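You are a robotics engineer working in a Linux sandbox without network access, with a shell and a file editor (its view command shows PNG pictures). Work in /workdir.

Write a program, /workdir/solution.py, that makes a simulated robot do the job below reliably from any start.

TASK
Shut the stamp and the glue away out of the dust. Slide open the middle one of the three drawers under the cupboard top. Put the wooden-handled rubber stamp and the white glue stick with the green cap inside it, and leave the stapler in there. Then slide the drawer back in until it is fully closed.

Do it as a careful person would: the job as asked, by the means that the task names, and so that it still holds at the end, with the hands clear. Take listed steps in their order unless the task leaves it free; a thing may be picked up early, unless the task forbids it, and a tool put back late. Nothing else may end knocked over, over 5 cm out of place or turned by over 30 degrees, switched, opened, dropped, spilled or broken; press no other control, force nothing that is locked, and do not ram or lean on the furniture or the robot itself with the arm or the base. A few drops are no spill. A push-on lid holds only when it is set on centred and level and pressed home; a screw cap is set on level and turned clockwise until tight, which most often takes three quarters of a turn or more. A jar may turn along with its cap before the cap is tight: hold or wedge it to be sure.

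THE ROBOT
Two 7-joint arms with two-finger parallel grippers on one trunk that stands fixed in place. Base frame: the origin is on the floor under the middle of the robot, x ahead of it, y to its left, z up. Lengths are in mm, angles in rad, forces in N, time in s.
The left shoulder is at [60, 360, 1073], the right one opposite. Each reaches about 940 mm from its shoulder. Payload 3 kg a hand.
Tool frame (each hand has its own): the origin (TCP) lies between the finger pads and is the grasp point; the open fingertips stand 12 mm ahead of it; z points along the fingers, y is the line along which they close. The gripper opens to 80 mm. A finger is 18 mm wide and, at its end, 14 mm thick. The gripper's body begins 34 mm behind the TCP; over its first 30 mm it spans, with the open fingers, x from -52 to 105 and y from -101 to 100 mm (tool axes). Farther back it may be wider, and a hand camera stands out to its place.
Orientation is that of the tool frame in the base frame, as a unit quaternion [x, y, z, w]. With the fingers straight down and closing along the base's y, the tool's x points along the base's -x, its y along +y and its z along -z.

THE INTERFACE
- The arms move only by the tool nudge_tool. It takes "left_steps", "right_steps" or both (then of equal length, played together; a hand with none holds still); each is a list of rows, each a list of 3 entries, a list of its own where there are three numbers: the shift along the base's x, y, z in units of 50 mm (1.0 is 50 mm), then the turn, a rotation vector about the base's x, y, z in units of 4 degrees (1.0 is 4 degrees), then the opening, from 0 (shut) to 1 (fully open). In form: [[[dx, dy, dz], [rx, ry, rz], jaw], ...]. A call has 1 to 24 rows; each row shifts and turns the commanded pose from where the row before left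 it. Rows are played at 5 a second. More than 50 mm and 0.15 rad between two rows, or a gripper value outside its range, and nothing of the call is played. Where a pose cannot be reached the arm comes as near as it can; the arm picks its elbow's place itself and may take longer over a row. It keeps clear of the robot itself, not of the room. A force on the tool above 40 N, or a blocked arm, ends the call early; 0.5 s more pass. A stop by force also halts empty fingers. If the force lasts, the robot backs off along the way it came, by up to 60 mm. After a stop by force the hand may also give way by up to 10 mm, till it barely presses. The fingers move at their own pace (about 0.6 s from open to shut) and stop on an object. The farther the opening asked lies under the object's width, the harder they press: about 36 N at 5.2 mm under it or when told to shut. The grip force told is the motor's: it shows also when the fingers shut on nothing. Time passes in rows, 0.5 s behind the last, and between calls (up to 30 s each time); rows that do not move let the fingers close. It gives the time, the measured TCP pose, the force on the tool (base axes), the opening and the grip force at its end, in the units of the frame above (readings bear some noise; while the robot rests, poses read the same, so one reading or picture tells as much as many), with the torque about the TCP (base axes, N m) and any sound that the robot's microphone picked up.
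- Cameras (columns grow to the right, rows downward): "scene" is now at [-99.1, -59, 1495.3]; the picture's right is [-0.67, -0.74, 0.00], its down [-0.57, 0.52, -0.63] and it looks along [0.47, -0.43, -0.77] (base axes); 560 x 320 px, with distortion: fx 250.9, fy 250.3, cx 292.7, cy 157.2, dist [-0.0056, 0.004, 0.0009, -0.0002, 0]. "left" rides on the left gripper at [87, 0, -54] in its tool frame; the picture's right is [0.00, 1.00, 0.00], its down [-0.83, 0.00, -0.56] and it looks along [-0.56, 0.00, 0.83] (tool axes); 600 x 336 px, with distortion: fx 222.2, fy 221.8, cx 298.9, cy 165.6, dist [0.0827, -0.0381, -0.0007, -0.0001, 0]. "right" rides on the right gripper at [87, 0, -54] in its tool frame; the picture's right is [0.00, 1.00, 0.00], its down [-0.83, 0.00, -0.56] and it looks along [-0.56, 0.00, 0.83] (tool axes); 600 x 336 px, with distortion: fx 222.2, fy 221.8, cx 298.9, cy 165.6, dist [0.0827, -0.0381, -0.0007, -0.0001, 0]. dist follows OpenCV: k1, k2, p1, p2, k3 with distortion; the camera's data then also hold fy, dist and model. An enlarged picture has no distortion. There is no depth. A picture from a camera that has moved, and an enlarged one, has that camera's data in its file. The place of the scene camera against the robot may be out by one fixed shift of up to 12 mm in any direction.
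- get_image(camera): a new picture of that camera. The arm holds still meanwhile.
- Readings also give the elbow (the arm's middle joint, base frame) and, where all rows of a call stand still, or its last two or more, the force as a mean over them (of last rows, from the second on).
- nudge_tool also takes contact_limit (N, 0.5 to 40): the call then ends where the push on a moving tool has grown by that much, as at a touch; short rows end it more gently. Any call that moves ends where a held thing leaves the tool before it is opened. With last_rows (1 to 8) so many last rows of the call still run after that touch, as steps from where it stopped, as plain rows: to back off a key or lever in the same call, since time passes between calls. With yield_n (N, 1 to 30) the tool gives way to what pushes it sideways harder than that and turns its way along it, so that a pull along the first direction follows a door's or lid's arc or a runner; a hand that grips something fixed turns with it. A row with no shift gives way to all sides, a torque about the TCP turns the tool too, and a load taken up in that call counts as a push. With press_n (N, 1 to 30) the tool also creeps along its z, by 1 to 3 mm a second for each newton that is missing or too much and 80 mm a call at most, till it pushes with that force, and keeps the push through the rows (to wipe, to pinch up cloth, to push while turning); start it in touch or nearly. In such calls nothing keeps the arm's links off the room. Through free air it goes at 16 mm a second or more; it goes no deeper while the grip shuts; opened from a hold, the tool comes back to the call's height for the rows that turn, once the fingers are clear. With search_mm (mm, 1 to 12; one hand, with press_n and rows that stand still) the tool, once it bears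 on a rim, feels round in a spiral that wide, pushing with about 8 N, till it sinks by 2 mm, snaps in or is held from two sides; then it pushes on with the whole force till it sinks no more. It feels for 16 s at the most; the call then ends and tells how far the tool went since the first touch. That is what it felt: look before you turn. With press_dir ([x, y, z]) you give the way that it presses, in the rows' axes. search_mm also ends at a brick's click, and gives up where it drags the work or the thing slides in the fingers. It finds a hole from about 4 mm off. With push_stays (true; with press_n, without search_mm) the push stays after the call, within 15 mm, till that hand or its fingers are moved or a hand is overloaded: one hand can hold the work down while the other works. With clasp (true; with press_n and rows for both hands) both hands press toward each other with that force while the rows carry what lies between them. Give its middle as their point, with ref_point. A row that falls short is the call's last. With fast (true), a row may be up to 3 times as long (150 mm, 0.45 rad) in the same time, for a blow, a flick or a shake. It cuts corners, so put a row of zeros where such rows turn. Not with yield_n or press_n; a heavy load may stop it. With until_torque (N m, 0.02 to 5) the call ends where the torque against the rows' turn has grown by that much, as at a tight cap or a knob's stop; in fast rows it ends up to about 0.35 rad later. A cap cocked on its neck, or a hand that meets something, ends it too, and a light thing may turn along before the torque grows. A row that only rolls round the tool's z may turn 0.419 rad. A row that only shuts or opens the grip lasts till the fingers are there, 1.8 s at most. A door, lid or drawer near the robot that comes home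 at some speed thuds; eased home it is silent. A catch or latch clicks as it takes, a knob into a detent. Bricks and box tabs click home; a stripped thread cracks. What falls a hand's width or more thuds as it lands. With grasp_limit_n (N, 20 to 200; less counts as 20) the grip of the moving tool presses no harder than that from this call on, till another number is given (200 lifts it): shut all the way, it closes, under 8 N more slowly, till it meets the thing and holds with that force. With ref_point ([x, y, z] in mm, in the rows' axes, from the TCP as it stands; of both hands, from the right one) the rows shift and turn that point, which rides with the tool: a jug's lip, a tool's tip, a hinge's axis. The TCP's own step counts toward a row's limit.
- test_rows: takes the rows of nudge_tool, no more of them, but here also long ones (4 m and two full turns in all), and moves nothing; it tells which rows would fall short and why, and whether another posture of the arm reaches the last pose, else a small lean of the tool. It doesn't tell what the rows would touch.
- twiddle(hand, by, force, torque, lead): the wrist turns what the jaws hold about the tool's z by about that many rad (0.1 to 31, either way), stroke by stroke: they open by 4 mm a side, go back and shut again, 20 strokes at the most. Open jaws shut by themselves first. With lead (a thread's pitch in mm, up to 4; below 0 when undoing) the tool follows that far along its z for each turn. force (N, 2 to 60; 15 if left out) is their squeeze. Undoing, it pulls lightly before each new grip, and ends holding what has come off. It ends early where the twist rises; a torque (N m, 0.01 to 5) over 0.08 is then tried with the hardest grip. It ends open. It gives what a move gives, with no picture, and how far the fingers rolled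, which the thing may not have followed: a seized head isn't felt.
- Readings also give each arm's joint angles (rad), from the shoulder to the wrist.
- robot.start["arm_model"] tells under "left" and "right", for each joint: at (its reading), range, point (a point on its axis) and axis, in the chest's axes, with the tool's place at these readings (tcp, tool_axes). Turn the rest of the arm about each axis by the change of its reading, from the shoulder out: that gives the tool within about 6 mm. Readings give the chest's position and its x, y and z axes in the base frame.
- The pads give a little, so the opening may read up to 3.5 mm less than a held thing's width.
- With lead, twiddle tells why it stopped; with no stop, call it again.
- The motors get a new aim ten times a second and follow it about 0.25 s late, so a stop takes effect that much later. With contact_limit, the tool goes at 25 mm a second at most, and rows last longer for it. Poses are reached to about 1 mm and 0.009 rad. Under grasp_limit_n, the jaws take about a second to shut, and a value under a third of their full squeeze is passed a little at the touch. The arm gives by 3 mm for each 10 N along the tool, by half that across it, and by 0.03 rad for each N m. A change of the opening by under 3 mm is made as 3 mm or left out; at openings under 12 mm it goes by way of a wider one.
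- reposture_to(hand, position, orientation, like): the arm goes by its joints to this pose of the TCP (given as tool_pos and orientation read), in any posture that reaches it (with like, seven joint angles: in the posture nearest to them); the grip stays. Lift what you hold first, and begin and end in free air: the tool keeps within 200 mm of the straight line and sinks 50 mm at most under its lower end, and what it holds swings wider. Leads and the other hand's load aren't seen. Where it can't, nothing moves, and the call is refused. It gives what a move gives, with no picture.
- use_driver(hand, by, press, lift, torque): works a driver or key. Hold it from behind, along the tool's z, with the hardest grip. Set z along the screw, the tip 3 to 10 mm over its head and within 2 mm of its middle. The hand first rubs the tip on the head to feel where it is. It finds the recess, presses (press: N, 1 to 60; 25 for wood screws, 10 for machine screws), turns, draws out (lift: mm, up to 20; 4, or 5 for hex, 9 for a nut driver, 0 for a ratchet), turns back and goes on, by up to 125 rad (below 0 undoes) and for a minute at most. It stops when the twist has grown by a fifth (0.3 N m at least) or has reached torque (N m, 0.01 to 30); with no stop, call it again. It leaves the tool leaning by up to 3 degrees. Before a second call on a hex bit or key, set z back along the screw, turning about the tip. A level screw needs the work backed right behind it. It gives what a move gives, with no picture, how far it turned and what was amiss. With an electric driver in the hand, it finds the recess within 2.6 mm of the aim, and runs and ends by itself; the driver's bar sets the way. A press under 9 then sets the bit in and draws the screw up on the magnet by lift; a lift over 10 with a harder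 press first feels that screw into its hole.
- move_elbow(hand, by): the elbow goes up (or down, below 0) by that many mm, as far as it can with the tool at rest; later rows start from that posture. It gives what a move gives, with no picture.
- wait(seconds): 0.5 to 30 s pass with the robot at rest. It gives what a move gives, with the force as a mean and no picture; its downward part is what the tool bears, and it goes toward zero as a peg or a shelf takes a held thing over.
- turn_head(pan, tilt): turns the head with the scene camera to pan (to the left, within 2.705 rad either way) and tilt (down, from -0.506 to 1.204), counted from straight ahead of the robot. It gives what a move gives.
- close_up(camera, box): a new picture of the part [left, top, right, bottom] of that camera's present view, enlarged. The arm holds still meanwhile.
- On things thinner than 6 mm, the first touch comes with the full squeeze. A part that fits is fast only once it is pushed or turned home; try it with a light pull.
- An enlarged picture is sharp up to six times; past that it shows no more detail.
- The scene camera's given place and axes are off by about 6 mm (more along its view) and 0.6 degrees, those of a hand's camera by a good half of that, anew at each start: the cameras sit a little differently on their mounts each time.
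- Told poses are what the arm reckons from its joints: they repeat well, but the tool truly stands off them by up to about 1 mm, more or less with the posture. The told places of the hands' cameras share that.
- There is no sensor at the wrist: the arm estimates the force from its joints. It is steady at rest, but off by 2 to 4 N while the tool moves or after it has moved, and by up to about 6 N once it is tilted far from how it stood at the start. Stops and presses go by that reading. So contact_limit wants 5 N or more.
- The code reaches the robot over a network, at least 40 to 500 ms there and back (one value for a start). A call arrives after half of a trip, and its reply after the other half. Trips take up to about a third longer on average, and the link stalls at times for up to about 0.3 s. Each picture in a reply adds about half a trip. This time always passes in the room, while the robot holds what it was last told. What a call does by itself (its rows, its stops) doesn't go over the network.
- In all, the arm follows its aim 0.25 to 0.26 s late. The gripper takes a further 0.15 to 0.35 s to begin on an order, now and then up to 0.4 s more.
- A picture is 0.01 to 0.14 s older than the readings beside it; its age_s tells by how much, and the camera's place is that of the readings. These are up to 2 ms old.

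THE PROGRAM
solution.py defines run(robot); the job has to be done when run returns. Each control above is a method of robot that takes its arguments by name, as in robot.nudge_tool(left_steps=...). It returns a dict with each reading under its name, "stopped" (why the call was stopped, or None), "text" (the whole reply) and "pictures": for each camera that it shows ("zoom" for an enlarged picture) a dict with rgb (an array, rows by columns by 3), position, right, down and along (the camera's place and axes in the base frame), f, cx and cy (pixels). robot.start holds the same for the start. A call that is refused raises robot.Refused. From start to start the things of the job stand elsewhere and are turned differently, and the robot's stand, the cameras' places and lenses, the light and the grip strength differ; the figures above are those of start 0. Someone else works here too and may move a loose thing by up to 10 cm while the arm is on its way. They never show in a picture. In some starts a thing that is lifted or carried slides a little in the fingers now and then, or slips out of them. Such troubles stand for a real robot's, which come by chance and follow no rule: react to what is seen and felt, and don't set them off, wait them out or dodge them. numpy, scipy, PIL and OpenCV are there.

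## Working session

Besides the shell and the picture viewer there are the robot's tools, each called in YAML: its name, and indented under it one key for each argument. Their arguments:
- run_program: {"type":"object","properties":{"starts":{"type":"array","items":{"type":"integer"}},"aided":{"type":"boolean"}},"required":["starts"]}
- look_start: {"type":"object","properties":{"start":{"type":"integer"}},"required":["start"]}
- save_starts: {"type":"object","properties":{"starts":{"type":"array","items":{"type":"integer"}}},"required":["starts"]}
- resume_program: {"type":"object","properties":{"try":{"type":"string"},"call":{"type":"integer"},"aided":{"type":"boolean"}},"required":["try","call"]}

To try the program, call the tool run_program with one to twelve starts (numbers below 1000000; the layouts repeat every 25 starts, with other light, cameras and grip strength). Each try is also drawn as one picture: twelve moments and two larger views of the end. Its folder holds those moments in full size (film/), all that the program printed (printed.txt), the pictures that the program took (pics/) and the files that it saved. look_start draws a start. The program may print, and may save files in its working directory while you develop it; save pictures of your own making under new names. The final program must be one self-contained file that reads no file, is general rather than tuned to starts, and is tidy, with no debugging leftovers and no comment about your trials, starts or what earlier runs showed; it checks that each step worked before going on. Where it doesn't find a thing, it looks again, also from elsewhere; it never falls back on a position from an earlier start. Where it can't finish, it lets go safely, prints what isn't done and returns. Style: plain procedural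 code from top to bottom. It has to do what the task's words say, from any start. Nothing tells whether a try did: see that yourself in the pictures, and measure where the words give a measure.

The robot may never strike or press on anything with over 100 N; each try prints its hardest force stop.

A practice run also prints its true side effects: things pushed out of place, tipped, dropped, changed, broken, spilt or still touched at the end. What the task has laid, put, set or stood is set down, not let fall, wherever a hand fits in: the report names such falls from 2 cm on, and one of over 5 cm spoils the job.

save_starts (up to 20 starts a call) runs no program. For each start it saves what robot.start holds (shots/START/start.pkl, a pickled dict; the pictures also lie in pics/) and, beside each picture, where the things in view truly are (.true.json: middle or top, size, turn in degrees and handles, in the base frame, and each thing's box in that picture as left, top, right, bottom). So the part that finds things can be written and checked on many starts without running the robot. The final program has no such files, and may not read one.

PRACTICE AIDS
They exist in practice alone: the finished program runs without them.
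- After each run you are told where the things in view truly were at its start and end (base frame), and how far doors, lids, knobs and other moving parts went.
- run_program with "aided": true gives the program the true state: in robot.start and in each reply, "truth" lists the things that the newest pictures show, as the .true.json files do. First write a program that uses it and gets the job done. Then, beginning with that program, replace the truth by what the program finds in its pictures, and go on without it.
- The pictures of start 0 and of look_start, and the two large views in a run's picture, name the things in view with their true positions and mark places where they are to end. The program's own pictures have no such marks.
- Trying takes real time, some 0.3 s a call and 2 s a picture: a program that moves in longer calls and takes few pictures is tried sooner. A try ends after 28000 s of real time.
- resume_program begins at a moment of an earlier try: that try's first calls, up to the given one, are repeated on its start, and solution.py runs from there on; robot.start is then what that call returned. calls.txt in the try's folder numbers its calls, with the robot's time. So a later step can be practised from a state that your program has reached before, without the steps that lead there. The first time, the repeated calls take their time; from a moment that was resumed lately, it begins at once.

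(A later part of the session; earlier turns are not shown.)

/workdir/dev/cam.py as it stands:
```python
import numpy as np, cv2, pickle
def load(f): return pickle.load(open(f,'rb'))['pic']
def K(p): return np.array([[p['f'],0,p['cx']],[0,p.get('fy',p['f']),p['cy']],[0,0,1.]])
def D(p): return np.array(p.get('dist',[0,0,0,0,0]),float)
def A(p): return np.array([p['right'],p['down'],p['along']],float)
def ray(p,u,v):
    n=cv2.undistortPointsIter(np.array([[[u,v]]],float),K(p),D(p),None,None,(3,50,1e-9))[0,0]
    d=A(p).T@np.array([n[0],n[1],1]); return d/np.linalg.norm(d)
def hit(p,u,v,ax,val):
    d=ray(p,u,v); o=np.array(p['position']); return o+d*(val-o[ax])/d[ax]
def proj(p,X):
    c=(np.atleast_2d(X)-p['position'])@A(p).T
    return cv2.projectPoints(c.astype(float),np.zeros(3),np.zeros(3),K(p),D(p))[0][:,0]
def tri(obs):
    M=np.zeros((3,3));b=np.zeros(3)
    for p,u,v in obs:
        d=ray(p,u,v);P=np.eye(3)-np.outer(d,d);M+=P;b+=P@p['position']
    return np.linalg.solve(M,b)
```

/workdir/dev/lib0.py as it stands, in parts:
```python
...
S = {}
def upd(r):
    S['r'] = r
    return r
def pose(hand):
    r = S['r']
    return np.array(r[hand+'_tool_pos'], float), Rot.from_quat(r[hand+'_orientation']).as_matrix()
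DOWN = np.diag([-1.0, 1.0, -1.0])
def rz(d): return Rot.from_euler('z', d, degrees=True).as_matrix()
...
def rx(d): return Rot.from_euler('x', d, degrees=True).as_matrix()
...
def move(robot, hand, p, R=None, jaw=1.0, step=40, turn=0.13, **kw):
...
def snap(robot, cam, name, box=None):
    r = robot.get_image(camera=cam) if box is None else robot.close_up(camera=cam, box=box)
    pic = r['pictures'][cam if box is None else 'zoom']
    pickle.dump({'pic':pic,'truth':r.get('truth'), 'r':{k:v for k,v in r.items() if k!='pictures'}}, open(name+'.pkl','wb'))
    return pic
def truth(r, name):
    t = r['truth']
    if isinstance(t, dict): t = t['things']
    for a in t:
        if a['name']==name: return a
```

```bash
cd /workdir; cat > dev/kin.py <<'E'
import numpy as np
from scipy.spatial.transform import Rotation as Rot
DH=[(0,333,0),(0,0,-np.pi/2),(0,316,np.pi/2),(82.5,0,np.pi/2),(-82.5,384,-np.pi/2),(0,0,np.pi/2),(88,0,np.pi/2)]
LO=np.array([-2.86234,-1.72788,-2.86234,0.10472,-2.86234,-0.57596,-3.64774]);HI=np.array([2.86234,1.72788,2.86234,3.03687,2.86234,3.12414,2.07694])
def frames(hand,q):
    s=1 if hand=='right' else -1
    th=[s*q[0],q[1],s*q[2],-q[3],s*q[4],np.pi-q[5],s*(q[6]+np.pi/4)]
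    T=np.eye(4);T[:3,3]=[60,-360*s,740];out=[]
    for (a,d,al),t in zip(DH,th):
        c,sn,ca,sa=np.cos(t),np.sin(t),np.cos(al),np.sin(al)
        T=T@np.array([[c,-sn,0,a],[sn*ca,c*ca,-sa,-d*sa],[sn*sa,c*sa,ca,d*ca],[0,0,0,1]]);out.append(T)
    t=np.pi-s*np.pi/4
    E=np.eye(4);E[:2,:2]=[[np.cos(t),-np.sin(t)],[np.sin(t),np.cos(t)]];E[2,3]=107+100
    out.append(T@E);return out
if __name__=='__main__':
    import pickle
    np.set_printoptions(precision=3,suppress=True)
    for s in (0,1,2):
        d=pickle.load(open(f'shots/{s}/start.pkl','rb'))
        for h in ('left','right'):
            F=frames(h,d[h+'_joint angles']);print(h,F[-1][:3,3],d[h+'_tool_pos'],F[-1][:3,:3].ravel(),F[3][:3,3],d[h+'_elbow'])
E
python3 dev/kin.py
cat > dev/e2.py <<'E'
def run(robot):
    r = upd(robot.start)
    move(robot,'left',[380,250,1100])
    move(robot,'right',[380,-200,1100])
    move(robot,'right',[380,-150,1100], rz(90)@DOWN)
    move(robot,'left',[380,120,1050], rx(-60)@rz(-90)@DOWN)
    snap(robot,'left','h0')
    robot.turn_head(pan=-0.2,tilt=0.7)
    snap(robot,'scene','s0')
    move(robot,'right',[380,-150,1100], rz(45)@DOWN)
    snap(robot,'left','h1')
    move(robot,'right',[380,-150,1100], DOWN)
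    snap(robot,'left','h2');snap(robot,'scene','s2')
    move(robot,'right',[380,-150,1100], DOWN, jaw=0)
    upd(robot.wait(seconds=1))
    snap(robot,'left','h3'); snap(robot,'right','h3r')
    move(robot,'right',[380,-150,1100], rz(180)@DOWN @ rz(1), jaw=1)
    snap(robot,'left','h4');snap(robot,'scene','s4')
E
cat dev/lib0.py dev/e2.py > solution.py
```

```text
left [ 480.96   -59.973 1032.034] [481.8, -59.8, 1032.2] [-1.     0.001 -0.001  0.001  1.     0.     0.001  0.    -1.   ] [ 159.216  266.316 1369.718] [159.1, 266.0, 1370.0]
right [ 388.108 -507.251 1023.156] [388.1, -507.3, 1023.3] [-1.     0.001 -0.     0.001  1.     0.001  0.     0.001 -1.   ] [ -17.81  -318.142 1387.413] [-17.9, -317.9, 1386.9]
left [ 405.941  -58.919 1077.569] [406.0, -59.1, 1078.0] [-1.    -0.001 -0.001 -0.001  1.    -0.     0.001 -0.    -1.   ] [ 108.908  300.365 1390.355] [108.9, 300.3, 1390.0]
right [ 380.365 -560.386 1100.393] [380.5, -560.6, 1100.6] [-1.     0.001 -0.001  0.001  1.     0.002  0.001  0.002 -1.   ] [ -23.772 -315.362 1385.493] [-24.0, -315.1, 1385.1]
left [ 649.765  104.469 1080.105] [649.7, 104.2, 1079.7] [-1.    -0.001  0.001 -0.001  1.    -0.    -0.001 -0.    -1.   ] [ 215.93   298.569 1353.311] [216.0, 298.0, 1353.0]
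right [ 436.709 -326.031 1071.278] [436.7, -326.4, 1071.6] [-1.     0.001  0.001  0.001  1.    -0.001 -0.001 -0.001 -1.   ] [ -27.875 -353.078 1387.472] [-28.0, -353.1, 1386.9]
```

run_program:
  starts: [15]
  aided: true

```text
start 15: the program ran to its end; ended at 36 s after 20 calls; force stops 0; side effects: none; picture: runs/004_start15/film.png
truly, at the start (base frame, mm): middle cupboard drawer middle [861.0, -245.0, 685.0], slid to 0.0 (shut 0.0, open 290.0); rubber stamp middle [902.0, -256.0, 839.0], turned -72.0 degrees; glue stick middle [768.0, -153.0, 848.0], turned -109.0 degrees; parcel scale tare button middle [754.0, -12.0, 819.0], slid to -0.0 (shut 0.0, open 2.0); parcel scale middle [840.0, 43.0, 809.0], turned -90.0 degrees; tape dispenser middle [790.0, -270.0, 836.0], turned -90.0 degrees
truly, at the end (base frame, mm): middle cupboard drawer middle [861.0, -245.0, 685.0], slid to 0.0 (shut 0.0, open 290.0); rubber stamp middle [902.0, -256.0, 839.0], turned -72.0 degrees; glue stick middle [768.0, -153.0, 848.0], turned -109.0 degrees
truly, parts that move: middle cupboard drawer slides from 0 (shut) to 290 (open) mm: 0 at the start, 0 to 0 on the way, 0 at the end; parcel scale tare button slides from 0 (shut) to 2 (open) mm: -0 at the start, -0 to -0 on the way, -0 at the end
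move left [ 380  250 1100] -> [ 381.2  249.7 1101. ] ang 0.0 None F [-0.3, -0.8, -0.5] open 80.1 q [0.358, -0.686, -0.024, 2.627, -0.016, 1.203, 0.346] t 3.3
move right [ 380 -200 1100] -> [ 379.4 -200.2 1100.1] ang 0.26 None F [1.4, 1.7, 1.5] open 80.1 q [0.161, -0.648, 0.267, 2.583, 0.169, 1.19, 0.314] t 5.0
move right [ 380 -150 1100] -> [ 380.4 -149.  1100.1] ang 0.49 None F [0.0, 0.9, 1.1] open 80.1 q [0.52, -0.527, 0.056, 2.513, 0.028, 1.162, -1.012] t 8.6
move left [ 380  120 1050] -> [ 378.1  120.6 1049.3] ang 0.35 None F [1.1, 3.1, -1.4] open 80.1 q [1.414, -1.042, -1.141, 2.934, 0.162, 0.337, -1.381] t 13.3
move right [ 380 -150 1100] -> [ 379.9 -149.8 1099.8] ang 0.52 None F [0.4, 2.6, 2.0] open 80.1 q [0.367, -0.546, 0.194, 2.522, 0.101, 1.155, -0.291] t 18.2
move right [ 380 -150 1100] -> [ 379.4 -149.8 1100.3] ang 0.43 None F [2.0, 2.0, 1.2] open 80.1 q [0.216, -0.565, 0.323, 2.517, 0.188, 1.175, 0.412] t 21.1
move right [ 380 -150 1100] -> [ 380.6 -150.2 1099.5] ang 0.49 None F [1.2, 1.5, 1.7] open 0.0 q [0.215, -0.567, 0.326, 2.522, 0.187, 1.162, 0.417] t 24.0
move right [ 380 -150 1100] -> [ 380.2 -150.1 1099.5] ang 0.46 None F [1.6, 2.3, 2.0] open 80.1 q [0.829, -0.552, -0.223, 2.525, -0.126, 1.152, -2.438] t 34.0
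```

```bash
cd /workdir; cat > dev/ov.py <<'E'
import sys; sys.path.insert(0,'/workdir/dev')
from cam import *; from kin import *
d='runs/004_start15/'
ims=[]
for n in ['h0','h2','h4','h3r','s0','s4']:
    o=pickle.load(open(d+n+'.pkl','rb'));p=o['pic'];r=o['r']
    im=cv2.resize(p['rgb'][:,:,::-1],None,fx=1.5,fy=1.5,interpolation=cv2.INTER_CUBIC)
    P=np.array(r['right_tool_pos']);R=Rot.from_quat(r['right_orientation']).as_matrix()
    def line(a,b,c):
        X=np.linspace(a,b,10)@R.T+P; u=(proj(p,X)+.5)*1.5-.5
        if np.abs(u).max()<5000: cv2.polylines(im,[u.round().astype(np.int32)],False,c,1)
    if n!='h3r':
      for x0,x1,c in [(-52,105,(0,0,255)),(-32,32,(0,255,0))]:
        for z in (-34,-64):
            cs=[(x0,-101,z),(x1,-101,z),(x1,101,z),(x0,101,z)]
            for i in range(4): line(cs[i],cs[(i+1)%4],c)
    ims.append(cv2.copyMakeBorder(im,0,508-im.shape[0],0,904-im.shape[1],0))
cv2.imwrite('dev/a.png',np.vstack([np.hstack(ims[i:i+2]) for i in (0,2,4)]))
E
python3 dev/ov.py
```

```text
Traceback (most recent call last):
  File "/workdir/dev/ov.py", line 8, in <module>
    P=np.array(r['right_tool_pos']);R=Rot.from_quat(r['right_orientation']).as_matrix()
               ~^^^^^^^^^^^^^^^^^^
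KeyError: 'right_tool_pos'
```

View /workdir/dev/a.png

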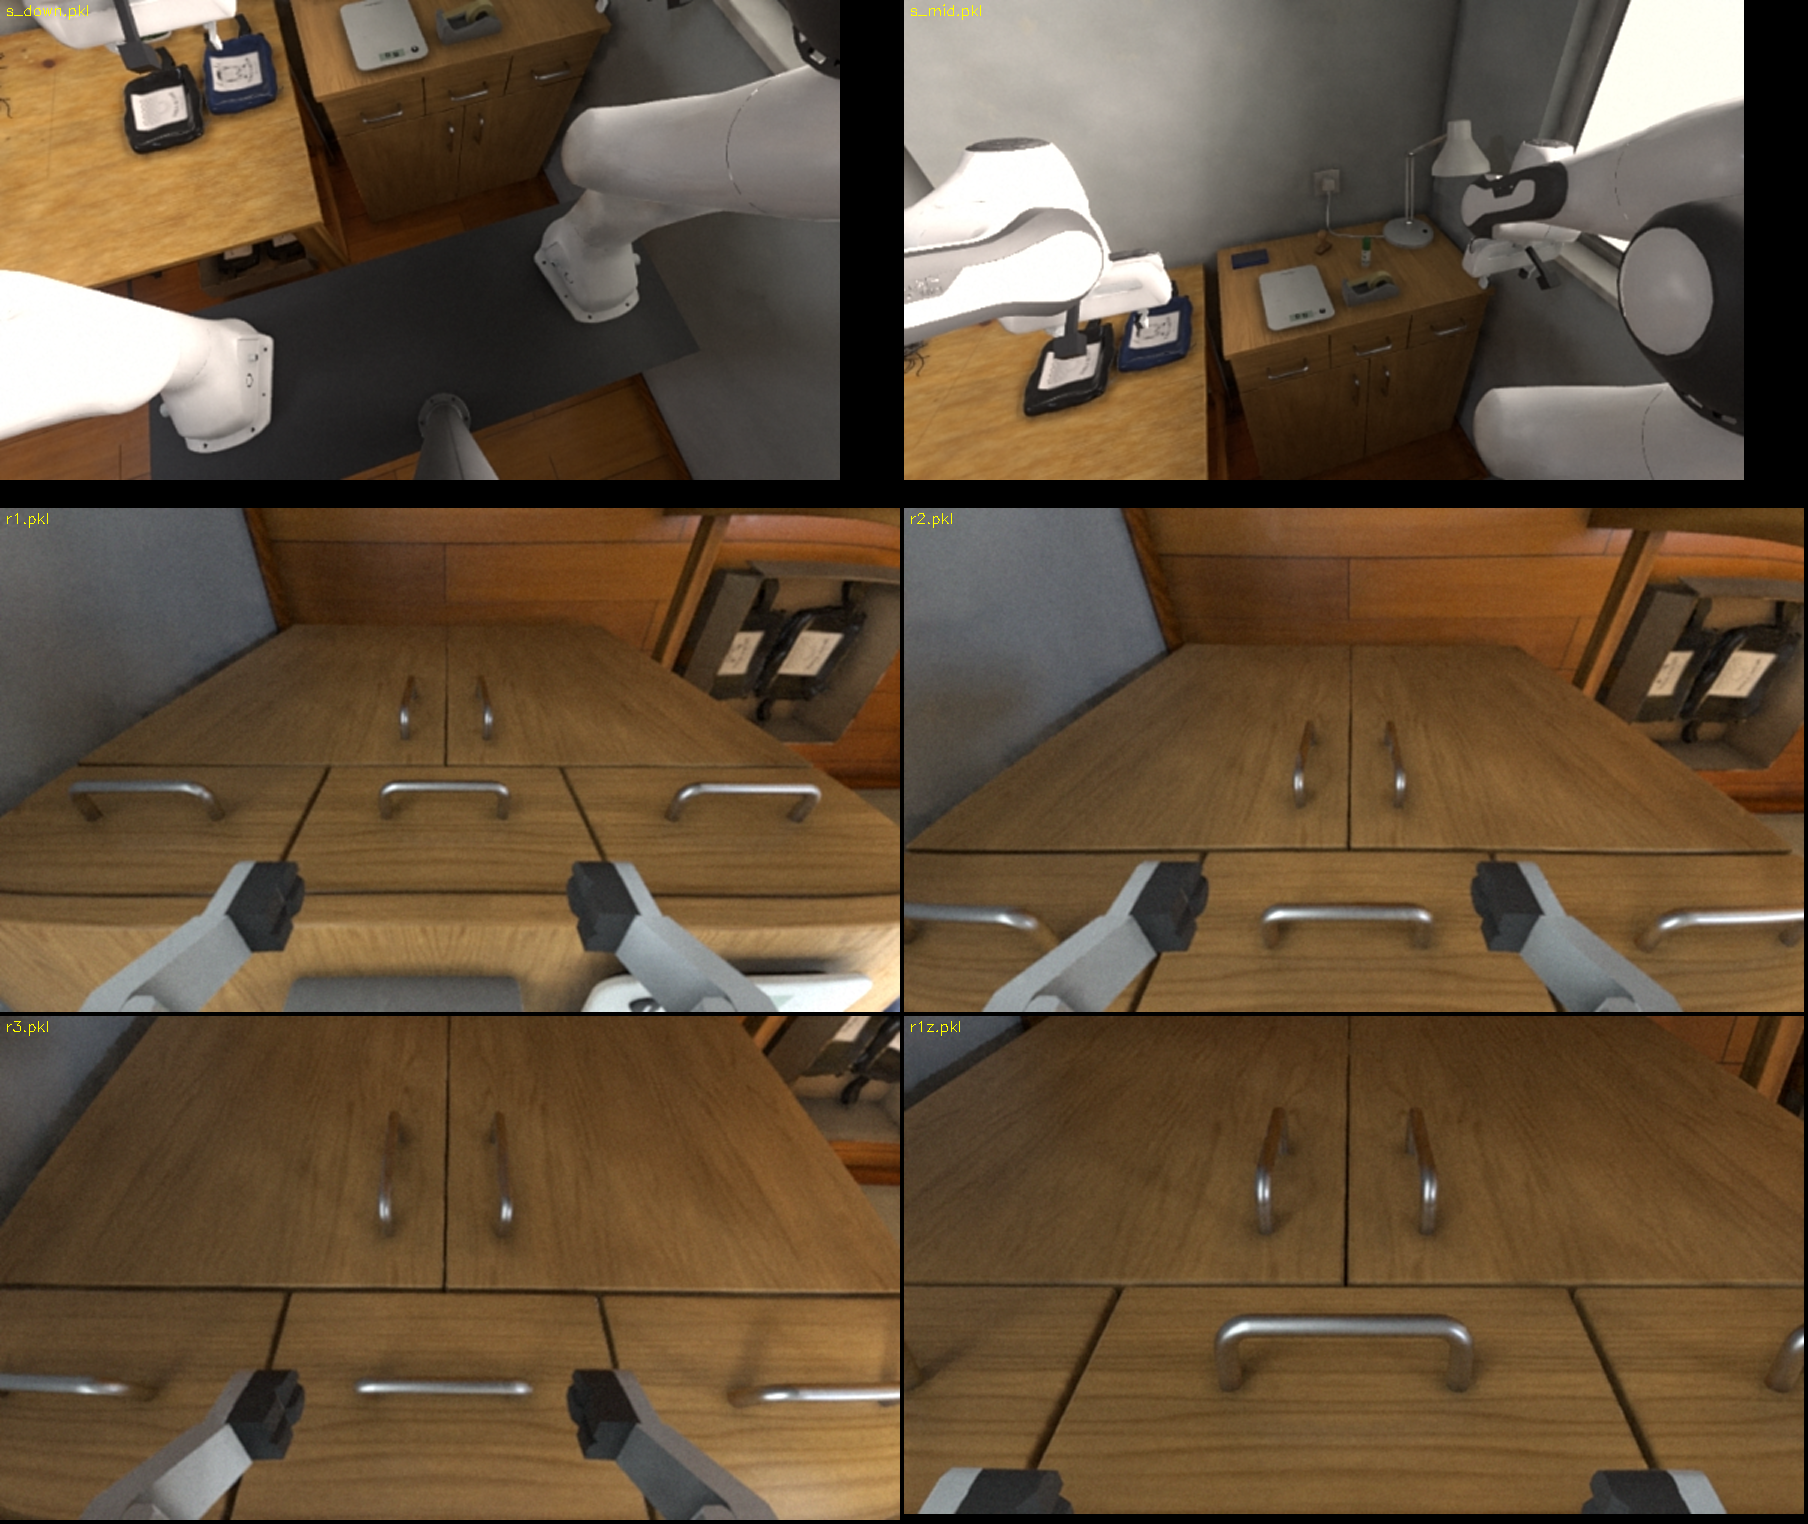

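```bash
cd /workdir; sed -i "s/'r':{k:v for k,v in r.items() if k!='pictures'}}/'r':{k:v for k,v in S['r'].items() if k!='pictures'}}/" dev/lib0.py
python3 - <<'E'
s=open('dev/ov.py').read()
s=s.replace("P=np.array(r['right_tool_pos']);R=Rot.from_quat(r['right_orientation']).as_matrix()","T=frames('right',Q[n[1]])[-1];P=T[:3,3];R=T[:3,:3]")
s=s.replace("ims=[]","ims=[];Q={'0':[0.52, -0.527, 0.056, 2.513, 0.028, 1.162, -1.012],'2':[0.216, -0.565, 0.323, 2.517, 0.188, 1.175, 0.412],'3':[0.216, -0.565, 0.323, 2.517, 0.188, 1.175, 0.412],'4':[0.829, -0.552, -0.223, 2.525, -0.126, 1.152, -2.438]}")
open('dev/ov.py','w').write(s)
E
python3 dev/ov.py
```

```text
(no output)
```

View /workdir/dev/a.png

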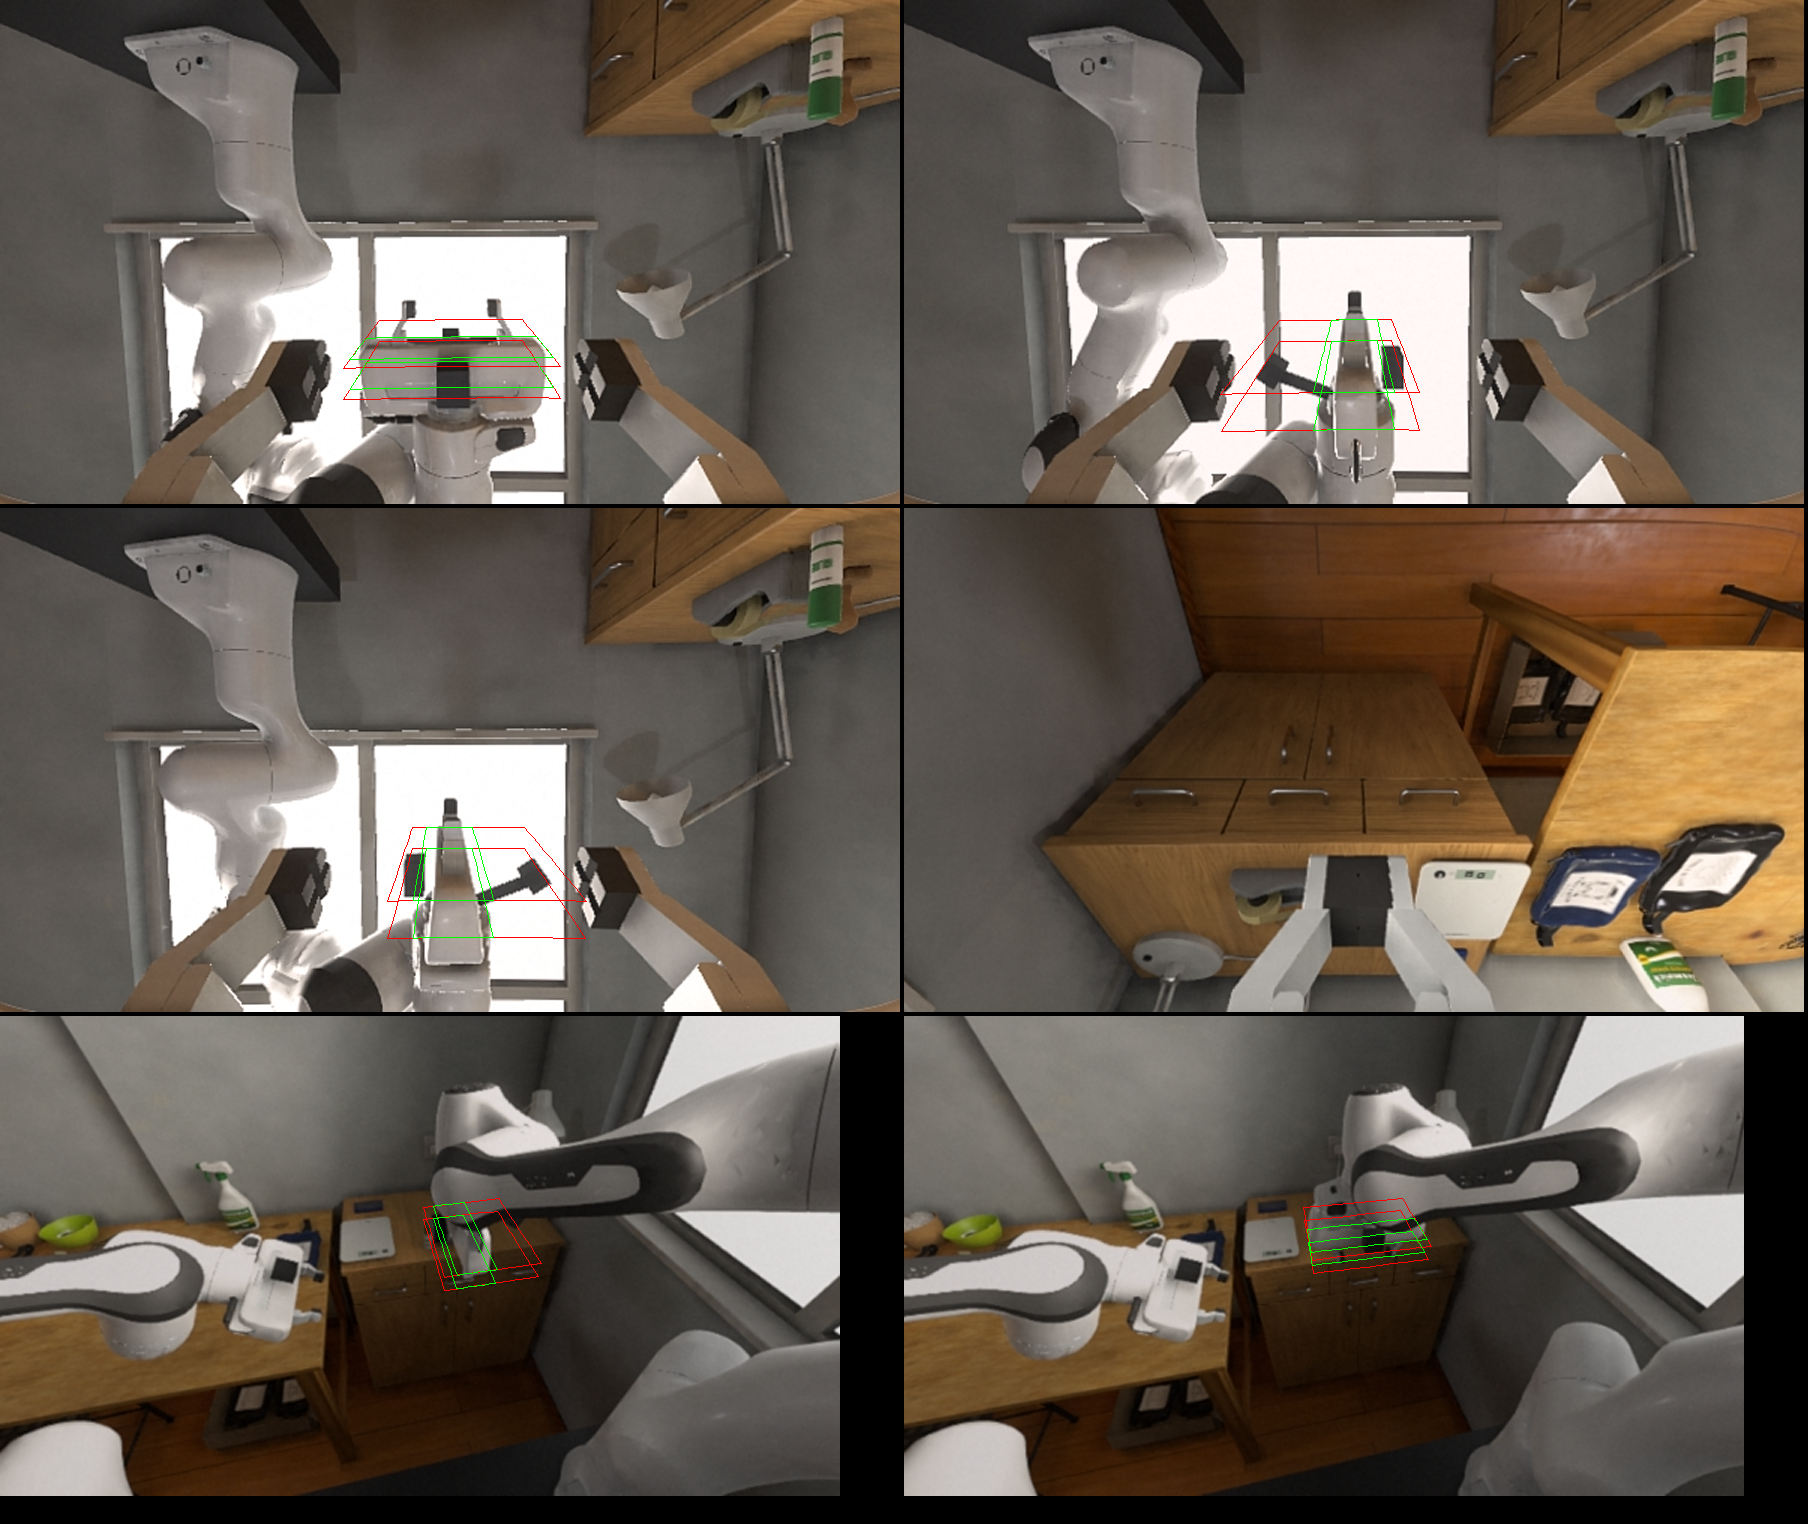

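```bash
cd /workdir; cat > /tmp/m2.py <<'E'
import sys; sys.path.insert(0,'/workdir/dev')
from cam import *
np.set_printoptions(precision=1,suppress=True)
d='runs/004_start15/'
P={n:load(d+n+'.pkl') for n in 'h0 h2 h4 h3r s0 s4'.split()}
def a(n,x,y):
    off={'h0':(0,0),'h2':(904,0),'h4':(0,508),'h3r':(904,508),'s0':(0,1016),'s4':(904,1016)}[n]
    return P[n],(x-off[0]+.5)/1.5-.5,(y-off[1]+.5)/1.5-.5
H=np.array([679,-245,0])
print('sill end',tri([a('h0',596,226),a('s0',627,1163)])-H, hit(*a('h0',596,226),1,-245-400)-H,hit(*a('h0',106,229),1,-245-400)-H)
print('lamp',[hit(*a('h0',*q),1,-245-255)-H for q in [(617,293),(692,272),(655,335),(683,333),(785,255),(772,140)]])
print('top corner',hit(*a('h0',586,135),2,800)-H,hit(*a('h3r',1044,847),2,800)-H,hit(*a('h3r',1530,843),2,800)-H)
print('desk corner',hit(*a('h3r',1630,652),2,750)-H,hit(*a('h3r',1500,945),2,750)-H)
print('wall floor',hit(*a('h3r',1200,670),2,0)-H,hit(*a('h3r',1165,520),2,0)-H)
print('platform',hit(*a('h0',297,94),2,740),hit(*a('h0',340,92),0,162), hit(*a('h0',340,75),0,162))
print('base',[hit(*a('h0',*q),2,740) for q in [(127,38),(210,28),(297,66)]])
print('spray',hit(*a('s0',213,1165),0,679+400)-H,hit(*a('s0',240,1228),2,750)-H,hit(*a('h3r',1645,940),2,750)-H)
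E
python3 /tmp/m2.py
cat > dev/kin.py <<'E'
import numpy as np
from scipy.spatial.transform import Rotation as Rot
DH=[(0,333,0),(0,0,-np.pi/2),(0,316,np.pi/2),(82.5,0,np.pi/2),(-82.5,384,-np.pi/2),(0,0,np.pi/2),(88,0,np.pi/2)]
LO=np.array([-2.86234,-1.72788,-2.86234,0.10472,-2.86234,-0.57596,-3.64774]);HI=np.array([2.86234,1.72788,2.86234,3.03687,2.86234,3.12414,2.07694])
SG=np.array([1,1,1,-1,1,-1,1.]);OFF=np.array([0,0,0,0,0,np.pi,np.pi/4])
M=np.diag([1,-1,1,1.])
E=np.eye(4);E[:3,:3]=Rot.from_euler('z',135,degrees=True).as_matrix();E[2,3]=207
def frames(hand,q):
    th=SG*np.asarray(q)+OFF
    T=np.eye(4);T[:3,3]=[60,-360,740];out=[]
    for (a,d,al),t in zip(DH,th):
        c,sn,ca,sa=np.cos(t),np.sin(t),np.cos(al),np.sin(al)
        T=T@np.array([[c,-sn,0,a],[sn*ca,c*ca,-sa,-d*sa],[sn*sa,c*sa,ca,d*ca],[0,0,0,1]]);out.append(T)
    out.append(T@E);out=np.array(out)
    if hand=='left': out=M@out; out[7]=out[7]@M
    return out
SPH=np.array([(0,0,0,-170,62),(0,0,0,-110,62),(0,0,-30,-50,60),(0,0,-70,0,58),(0,0,-20,0,58),
(1,0,0,20,58),(1,0,0,70,58),(1,0,-60,30,60),(1,0,-120,0,60),(1,0,-170,0,60),
(2,0,0,-100,60),(2,25,10,-55,58),(2,82,20,0,55),(2,82,60,0,55),
(3,0,0,20,55),(3,0,0,60,55),(3,-60,50,20,55),(3,-82,95,0,58),
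(4,0,0,-230,58),(4,0,20,-185,55),(4,0,60,-140,40),(4,0,80,-100,38),(4,0,85,-55,40),(4,0,80,0,50),(4,0,35,0,50),
(5,0,0,0,50),(5,45,15,5,50),(5,88,35,0,47),(5,88,-10,0,46),
(6,0,0,75,46),(6,40,40,80,28),(6,58,58,82,22)]+
[(7,0,y,z,r) for y in (-80,-55,-28,0,28,55,80) for z,r in ((-56,23),(-80,27))]+[(7,-38,0,-55,22),(7,87,0,-54,21),(7,55,0,-66,18)],float)
LK=SPH[:,0].astype(int);RAD=SPH[:,4];PT=np.c_[SPH[:,1:4],np.ones(len(SPH))]
def spheres(F): return np.einsum('nij,nj->ni',F[LK],PT)[:,:3]
def jac(hand,F):
    z=F[:7,:3,2]*SG[:,None]*(-1 if hand=='left' else 1)
    return np.vstack([np.cross(z,F[7,:3,3]-F[:7,:3,3]).T/1000,z.T])
def ik(hand,q,p,R,it=30,lim=0.02):
    q=np.array(q,float)
    for _ in range(it):
        F=frames(hand,q);e=np.r_[(p-F[7,:3,3])/1000,Rot.from_matrix(R@F[7,:3,:3].T).as_rotvec()]
        if np.abs(e).max()<2e-4: return q,True
        J=jac(hand,F);dq=J.T@np.linalg.solve(J@J.T+1e-4*np.eye(6),e)
        q=np.clip(q+dq*min(1,0.4/np.abs(dq).max()),LO+lim,HI-lim)
    return q,False
def box_d(P,lo,hi):
    d=np.maximum(lo-P,P-hi);return np.linalg.norm(np.maximum(d,0),axis=-1)+np.minimum(d.max(-1),0)
def room(hx,hy,pull=0):
    B={'cup':((26,-360,0),(460,360,800)),'back':((475,-2000,0),(900,2000,3000)),'wall':((-2000,-900,0),(900,-430,3000)),'sill':((-1100,-500,970),(-50,-390,1030)),
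       'desk':((-270,395,0),(480,2000,755)),'lampbase':((255,-340,800),(425,-170,830)),'lamppost':((320,-275,800),(410,-235,1100)),'lamphead':((55,-335,1110),(400,-175,1260)),
       'tape':((82,-100,800),(140,50,872)),'drawer':((32-pull,-116,635),(40,116,775))}
    B={k:(np.array(a)+[hx,hy,0],np.array(b)+[hx,hy,0]) for k,(a,b) in B.items()}
    B['plat']=(np.array([-190,-495,0]),np.array([163,495,740]))
    B['mast']=(np.array([-190,-45,740]),np.array([-100,45,1600]))
    B['rbase']=(np.array([-40,-440,740]),np.array([140,-240,870]));B['lbase']=(np.array([-40,240,740]),np.array([140,440,870]))
    return B
def clear(hand,q,B,other=None):
    P=spheres(frames(hand,q));best=(1e9,'')
    for k,(lo,hi) in B.items():
        d=box_d(P,lo,hi)-RAD
        if k in('plat','rbase','lbase'): d=np.where(LK<2,1e9,d)
        i=d.argmin()
        if d[i]<best[0]: best=(round(d[i]),k,LK[i])
    a=LK<=1;b=LK>=5
    d=(np.linalg.norm(P[a][:,None]-P[b][None],axis=-1)-RAD[a][:,None]-RAD[b][None]).min()
    if d<best[0]: best=(round(d),'self')
    if other is not None:
        O=spheres(frames('left' if hand=='right' else 'right',other))
        d=(np.linalg.norm(P[:,None]-O[None],axis=-1)-RAD[:,None]-RAD[None]).min()
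        if d<best[0]: best=(round(d),'other')
    return best
def margin(q): return np.minimum(q-LO,HI-q).min()
DOWN = np.diag([-1.0, 1.0, -1.0])
def rz(d): return Rot.from_euler('z', d, degrees=True).as_matrix()
def ry(d): return Rot.from_euler('y', d, degrees=True).as_matrix()
def rx(d): return Rot.from_euler('x', d, degrees=True).as_matrix()
E
cat > dev/pull.py <<'E'
import sys; sys.path.insert(0,'/workdir/dev')
from kin import *
np.set_printoptions(precision=2,suppress=True,linewidth=200)
rng=np.random.default_rng(0)
def grip(t,psi,side):
    c=np.array([np.sin(np.radians(t)),0,np.cos(np.radians(t))]);f=np.array([c[2],0,-c[0]])
    z=np.cos(np.radians(psi))*f+np.sin(np.radians(psi))*np.array([0,-1,0]);y=side*c
    return np.c_[np.cross(y,z),y,z]
park=[-0.3,-0.3,0,2.2,0,1.2,-0.3]
for hx,hy in [(529,-295),(529,-145),(679,-245)]:
  for hand in ('left','right'):
    for t,psi,side in [(20,0,1),(20,0,-1),(20,25,1),(20,25,-1),(15,40,1),(15,40,-1),(20,-25,1),(20,-25,-1)]:
        R=grip(t,psi,side);res=[]
        for k in range(12):
            q,ok=ik(hand,rng.uniform(LO,HI)*0.6,np.array([hx,hy,705.]),R,60,0.3)
            if not ok: continue
            q0=q.copy();far=-1;why=''
            for pull in range(0,300,20):
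                q,ok=ik(hand,q,np.array([hx-pull,hy,705.]),R,lim=0.25)
                B=room(hx,hy,pull);del B['drawer'];B['cup']=(B['cup'][0]+[25,0,0],B['cup'][1])
                c=clear(hand,q,B,park)
                if not ok or c[0]<15: why=c if ok else 'ik';break
                far=pull
            res.append((far,str(why),q0))
        if res: print(hx,hy,hand,t,psi,side,*max(res,key=lambda r:r[0]))
E
time python3 dev/pull.py
```

```text
sill end [ 174.9 -629.9 1010.8] [  71.2 -400.  1006.1] [-1141.1  -400.   1011.4]
lamp [array([  55.2, -255. , 1147.4]), array([ 205.2, -255. , 1102.6]), array([ 135.2, -255. , 1236.9]), array([ 191.9, -255. , 1232. ]), array([ 388.2, -255. , 1067.7]), array([ 346.8, -255. ,  836.3])]
top corner [  11.3 -331.3  800. ] [  24.6 -368.2  800. ] [ 18.6 366.1 800. ]
desk corner [-256.1  419.5  750. ] [418.9 434.7 750. ]
wall floor [  41.2 -438.1    0. ] [-378.8 -418.9    0. ]
platform [  76.1 -495.1  740. ] [ 162.  -492.7  735.8] [ 162.  -497.3  701.8]
base [array([ -71.2, -297.6,  740. ]), array([  61.8, -272.8,  740. ]), array([ 129.4, -376.7,  740. ])]
spray [ 400.   759.  1033.7] [442.6 788.9 750. ] [387.3 744.6 750. ]
529 -295 left 20 25 1 100 (10, 'plat', np.int64(5)) [ 1.22  1.31 -0.3   1.15 -2.09  0.58  1.3 ]
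529 -295 left 15 40 1 120 (2, 'plat', np.int64(5)) [ 1.28  1.33 -0.4   1.2  -2.56  0.65  1.76]
529 -295 right 20 25 1 100 (10, 'plat', np.int64(5)) [ 0.57  0.79 -0.12  2.39 -2.22  1.2  -1.64]
529 -295 right 20 25 -1 100 (10, 'plat', np.int64(5)) [ 0.66  0.8  -0.2   2.38 -2.2   1.16  1.53]
529 -295 right 15 40 1 120 (2, 'plat', np.int64(5)) [ 0.26  0.88  0.22  2.29 -2.01  1.53 -1.8 ]
529 -295 right 15 40 -1 120 (2, 'plat', np.int64(5)) [ 0.06  0.93  0.39  2.3  -2.11  1.66  1.28]
529 -145 left 20 0 1 80 (14, 'plat', np.int64(5)) [ 0.25  1.36  0.84  1.72 -2.56  1.53  0.78]
529 -145 left 20 0 -1 80 (14, 'plat', np.int64(5)) [ 1.61  1.27 -0.75  1.63 -1.4   0.5  -1.96]
529 -145 left 20 -25 1 100 (10, 'plat', np.int64(5)) [ 1.23  1.22 -0.21  1.34 -1.23  1.17  0.77]
529 -145 left 20 -25 -1 80 (7, 'plat', np.int64(4)) [-1.55 -1.39  2.42  1.39 -0.67  0.9  -2.55]
529 -145 right 20 0 1 80 (14, 'plat', np.int64(5)) [ 1.32  0.96 -0.57  2.28 -2.36  0.87 -1.22]
529 -145 right 20 0 -1 80 (14, 'plat', np.int64(5)) [ 0.55  0.78  0.05  2.34 -2.54  1.22  1.53]
529 -145 right 20 25 1 100 (10, 'plat', np.int64(5)) [ 0.49  0.86  0.23  2.19 -2.01  1.36 -1.9 ]
529 -145 right 20 25 -1 100 (10, 'plat', np.int64(5)) [ 1.38  1.01 -0.61  2.16 -1.61  0.75  1.38]
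529 -145 right 15 40 1 120 (2, 'plat', np.int64(5)) [ 1.51  1.16 -0.68  2.05 -1.08  0.82 -2.05]
529 -145 right 15 40 -1 120 (2, 'plat', np.int64(5)) [ 1.65  1.27 -0.8   2.07 -0.89  0.69  1.  ]
679 -245 right 20 25 1 260 (3, 'plat', np.int64(5)) [ 0.17  0.94  0.19  1.95 -2.31  1.18 -2.04]
679 -245 right 20 25 -1 260 (3, 'plat', np.int64(5)) [ 0.86  1.05 -0.51  1.88 -2.01  0.75  1.38]
679 -245 right 15 40 1 260 (11, 'plat', np.int64(5)) [ 1.04  1.21 -0.65  1.79 -1.45  0.77 -1.99]
679 -245 right 15 40 -1 260 (11, 'plat', np.int64(5)) [-2.1  -1.21  2.49  1.79 -1.45  0.77  1.15]
679 -245 right 20 -25 1 -1 (5, 'sill', np.int64(3)) [-0.81  1.29  0.82  1.92  2.53  0.64 -2.04]
real	0m5.481s
user	0m5.599s
sys	0m0.052s
```

```bash
cd /workdir; cat > dev/e3.py <<'E'
def grip(t,psi,side):
    c=np.array([np.sin(np.radians(t)),0,np.cos(np.radians(t))]);f=np.array([c[2],0,-c[0]])
    z=np.cos(np.radians(psi))*f+np.sin(np.radians(psi))*np.array([0,-1,0]);y=side*c
    return np.c_[np.cross(y,z),y,z]
def rep(robot,hand,p,R,like):
    q,ok=ik(hand,like,np.array(p,float),R,lim=0.3)
    q0=np.array(S['r'][hand+'_joint angles'])
    print('plan',q.round(2),ok,min(clear(hand,q0+(q-q0)*a,S['B']) for a in np.linspace(0,1,20)))
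    r=upd(robot.reposture_to(hand=hand,position=[float(a) for a in p],orientation=Rot.from_matrix(R).as_quat().tolist(),like=q.tolist()))
    print('rep',r['stopped'],r[hand+'_tool_pos'],r[hand+'_joint angles'],r['time'])
def run(robot):
    r = upd(robot.start)
    h = np.array(truth(r,'middle cupboard drawer')['handles'][0])
    S['B']=room(h[0],h[1])
    move(robot,'left',[380,350,1100])
    move(robot,'right',[450,-200,1000])
    R=grip(20,25,1)
    rep(robot,'right',h+[-110,40,150],R,[0.5,0.8,0.1,2.2,-2.1,1.2,-1.9])
    snap(robot,'scene','s0')
    move(robot,'right',h-70*R[:,2],R,jaw=0.5); snap(robot,'right','r0')
    move(robot,'right',h,R,jaw=0.5,step=10,contact_limit=10); snap(robot,'right','r1');snap(robot,'scene','s1')
    move(robot,'right',h,R,jaw=0)
    r=upd(robot.wait(seconds=1)); print(r['text'])
    for d in (10,50,100,150,200,250):
        move(robot,'right',h-[d,0,0],R,jaw=0,step=10)
    snap(robot,'scene','s2')
    p,_=pose('right')
    move(robot,'right',p,R,jaw=0.5); upd(robot.wait(seconds=0.5))
    move(robot,'right',p-30*R[:,2],R,jaw=0.5)
    move(robot,'right',p-30*R[:,2]+[0,0,100],R,jaw=0.5)
    move(robot,'right',p+[0,0,250],R,jaw=1)
    rep(robot,'right',h+[-100,0,330],DOWN,[0.2,-0.3,0,2.4,0,1,0.2])
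    snap(robot,'right','r2')
    move(robot,'right',h+[-100,0,200],DOWN);snap(robot,'right','r3')
    move(robot,'right',h+[-180,0,150],DOWN);snap(robot,'right','r4')
    move(robot,'right',h+[-100,150,150],DOWN);snap(robot,'right','r5')
    move(robot,'right',h+[-100,0,200],DOWN)
    move(robot,'right',h+[-150,0,200],rz(170)@DOWN);snap(robot,'right','r6')
    print(S['r']['truth'])
E
sed -n '1,/^def margin/p' dev/kin.py > /tmp/k.py; cat /tmp/k.py dev/lib0.py dev/e3.py > solution.py
```

```text
(no output)
```

run_program:
  starts: [15]
  aided: true

```text
start 15: the program ran to its end; ended at 62 s after 34 calls; force stops 0; side effects: none; picture: runs/005_start15/film.png
truly, at the start (base frame, mm): middle cupboard drawer middle [861.0, -245.0, 685.0], slid to 0.0 (shut 0.0, open 290.0); rubber stamp middle [902.0, -256.0, 839.0], turned -72.0 degrees; glue stick middle [768.0, -153.0, 848.0], turned -109.0 degrees; parcel scale tare button middle [754.0, -12.0, 819.0], slid to -0.0 (shut 0.0, open 2.0); parcel scale middle [840.0, 43.0, 809.0], turned -90.0 degrees; tape dispenser middle [790.0, -270.0, 836.0], turned -90.0 degrees
truly, at the end (base frame, mm): middle cupboard drawer middle [611.0, -245.0, 685.0], slid to 249.8 (shut 0.0, open 290.0); rubber stamp middle [902.0, -256.0, 839.0], turned -72.0 degrees; middle cupboard drawer top [664.0, -245.0, 649.0], turned -90.0 degrees; glue stick middle [768.0, -153.0, 848.0], turned -109.0 degrees; stapler arm middle [616.0, -245.0, 690.0], turned to -0.0 degrees (shut 0.0, open 9.0); stapler middle [614.0, -245.0, 665.0], turned 0.0 degrees; tape dispenser middle [790.0, -270.0, 836.0], turned -90.0 degrees; parcel scale tare button middle [754.0, -12.0, 819.0], slid to -0.0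 (shut 0.0, open 2.0); parcel scale middle [840.0, 43.0, 809.0], turned -90.0 degrees
truly, parts that move: middle cupboard drawer slides from 0 (shut) to 290 (open) mm: 0 at the start, 0 to 249.8 on the way, 249.8 at the end; parcel scale tare button slides from 0 (shut) to 2 (open) mm: -0 at the start, -0 to -0 on the way, -0 at the end; left cupboard drawer slides from 0 (shut) to 290 (open) mm: 0 at the start, 0 to 0 on the way, 0 at the end; right cupboard drawer slides from 0 (shut) to 290 (open) mm: 0 at the start, 0 to 0 on the way, 0 at the end; left cupboard door turns from 0 (shut) to 90 (open) degrees: 0 at the start, 0 to 0 on the way, 0 at the end; right cupboard door turns from 0 (shut) to 90 (open) degrees: 0 at the start, 0 to 0 on the way, 0 at the end; stapler arm turns from 0 (shut) to 9 (open) degrees: -0 at the start, -0 to -0 on the way, -0 at the end; hole punch lever turns from 0 (shut) to 16 (open) degrees: -0 at the start, -0 to -0 on the way, -0 at the end
6, -0.01, -0.059, 2.178, 0.002, 0.976, 0.218] 45.6
move right [ 579. -245.  905.] -> [ 579.6 -244.5  904.9] ang 0.38 None F [0.2, 2.6, 2.5] open 79.8 q [0.206, 0.202, 0.012, 2.283, -0.007, 0.653, 0.218] t 48.1
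move right [ 499. -245.  855.] -> [ 497.8 -244.4  855. ] ang 0.28 None F [1.9, 0.0, 1.8] open 79.8 q [0.229, 0.141, 0.028, 2.56, -0.014, 0.436, 0.271] t 50.3
move right [579. -95. 855.] -> [579.4 -95.1 855. ] ang 0.41 None F [0.0, 1.3, 1.2] open 79.8 q [0.389, 0.428, 0.082, 2.094, -0.054, 0.627, 0.511] t 52.9
move right [ 579. -245.  905.] -> [ 579.  -244.9  905.4] ang 0.5 None F [1.6, 2.5, 2.0] open 79.8 q [0.188, 0.199, 0.028, 2.288, 0.0, 0.653, 0.211] t 55.3
move right [ 529. -245.  905.] -> [ 529.5 -245.3  905.2] ang 0.35 None F [1.1, 0.8, 3.3] open 79.8 q [-0.058, 0.087, 0.293, 2.454, -0.037, 0.6, -2.705] t 60.8
[{'name': 'middle cupboard drawer', 'centre': [611.0, -245.0, 685.0], 'handles': [[429.0, -245.0, 705.0]], 'moves': 'slides', 'axis': [-1.0, 0.0, 0.0], 'now': 249.8, 'shut_open': [0.0, 290.0]}, {'name': 'rubber stamp', 'centre': [902.0, -256.0, 839.0], 'size': [62.0, 32.0, 78.0], 'yaw': -72.0, 'tilt': 0, 'foot_top_z': [800.0, 878.0], 'handles': [[902.0, -256.0, 861.0]]}, {'name': 'middle cupboard drawer', 'top': [664.0, -245.0, 649.0], 'size': [195.0, 344.0], 'yaw': -90.0}, {'name': 'glue stick', 'centre': [768.0, -153.0, 848.0], 'size': [25.0, 24.0, 97.0], 'yaw': -109.0, 'tilt': 0, 'foot_top_z': [800.0, 897.0]}, {'name': 'stapler arm', 'centre': [616.0, -245.0, 690.0], 'handles': [[574.0, -245.0, 705.0]], 'moves': 'turns', 'axis': [0.0, -1.0, 0.0], 'pivot': [673.0, -245.0, 673.0], 'now': -0.0, 'shut_open': [0.0, 9.0]}, {'name': 'stapler', 'centre': [614.0, -245.0, 665.0], 'size': [150.0, 38.0, 32.0], 'yaw': 0.0, 'tilt': 0, 'foot_top_z': [649.0, 681.0]}, {'name': 'tape dispenser', 'centre': [790.0, -270.0, 836.0], 'size': [150.0, 58.0, 72.0], 'yaw': -90.0, 'tilt': 0, 'foot_top_z': [800.0, 872.0]}, {'name': 'parcel scale tare button', 'centre': [754.0, -12.0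, 819.0], 'handles': [[754.0, -12.0, 821.0]], 'moves': 'slides', 'axis': [0.0, 0.0, -1.0], 'now': -0.0, 'shut_open': [0.0, 2.0]}, {'name': 'parcel scale', 'centre': [840.0, 43.0, 809.0], 'size': [170.0, 220.0, 18.0], 'yaw': -90.0, 'tilt': 0, 'foot_top_z': [800.0, 818.0]}, {'name': 'hole punch lever', 'centre': [843.0, -477.0, 707.0], 'handles': [[817.0, -476.0, 721.0]], 'moves': 'turns', 'axis': [0.0, -1.0, 0.0], 'pivot': [883.0, -477.0, 683.0], 'now': -0.0, 'shut_open': [0.0, 16.0]}]
```

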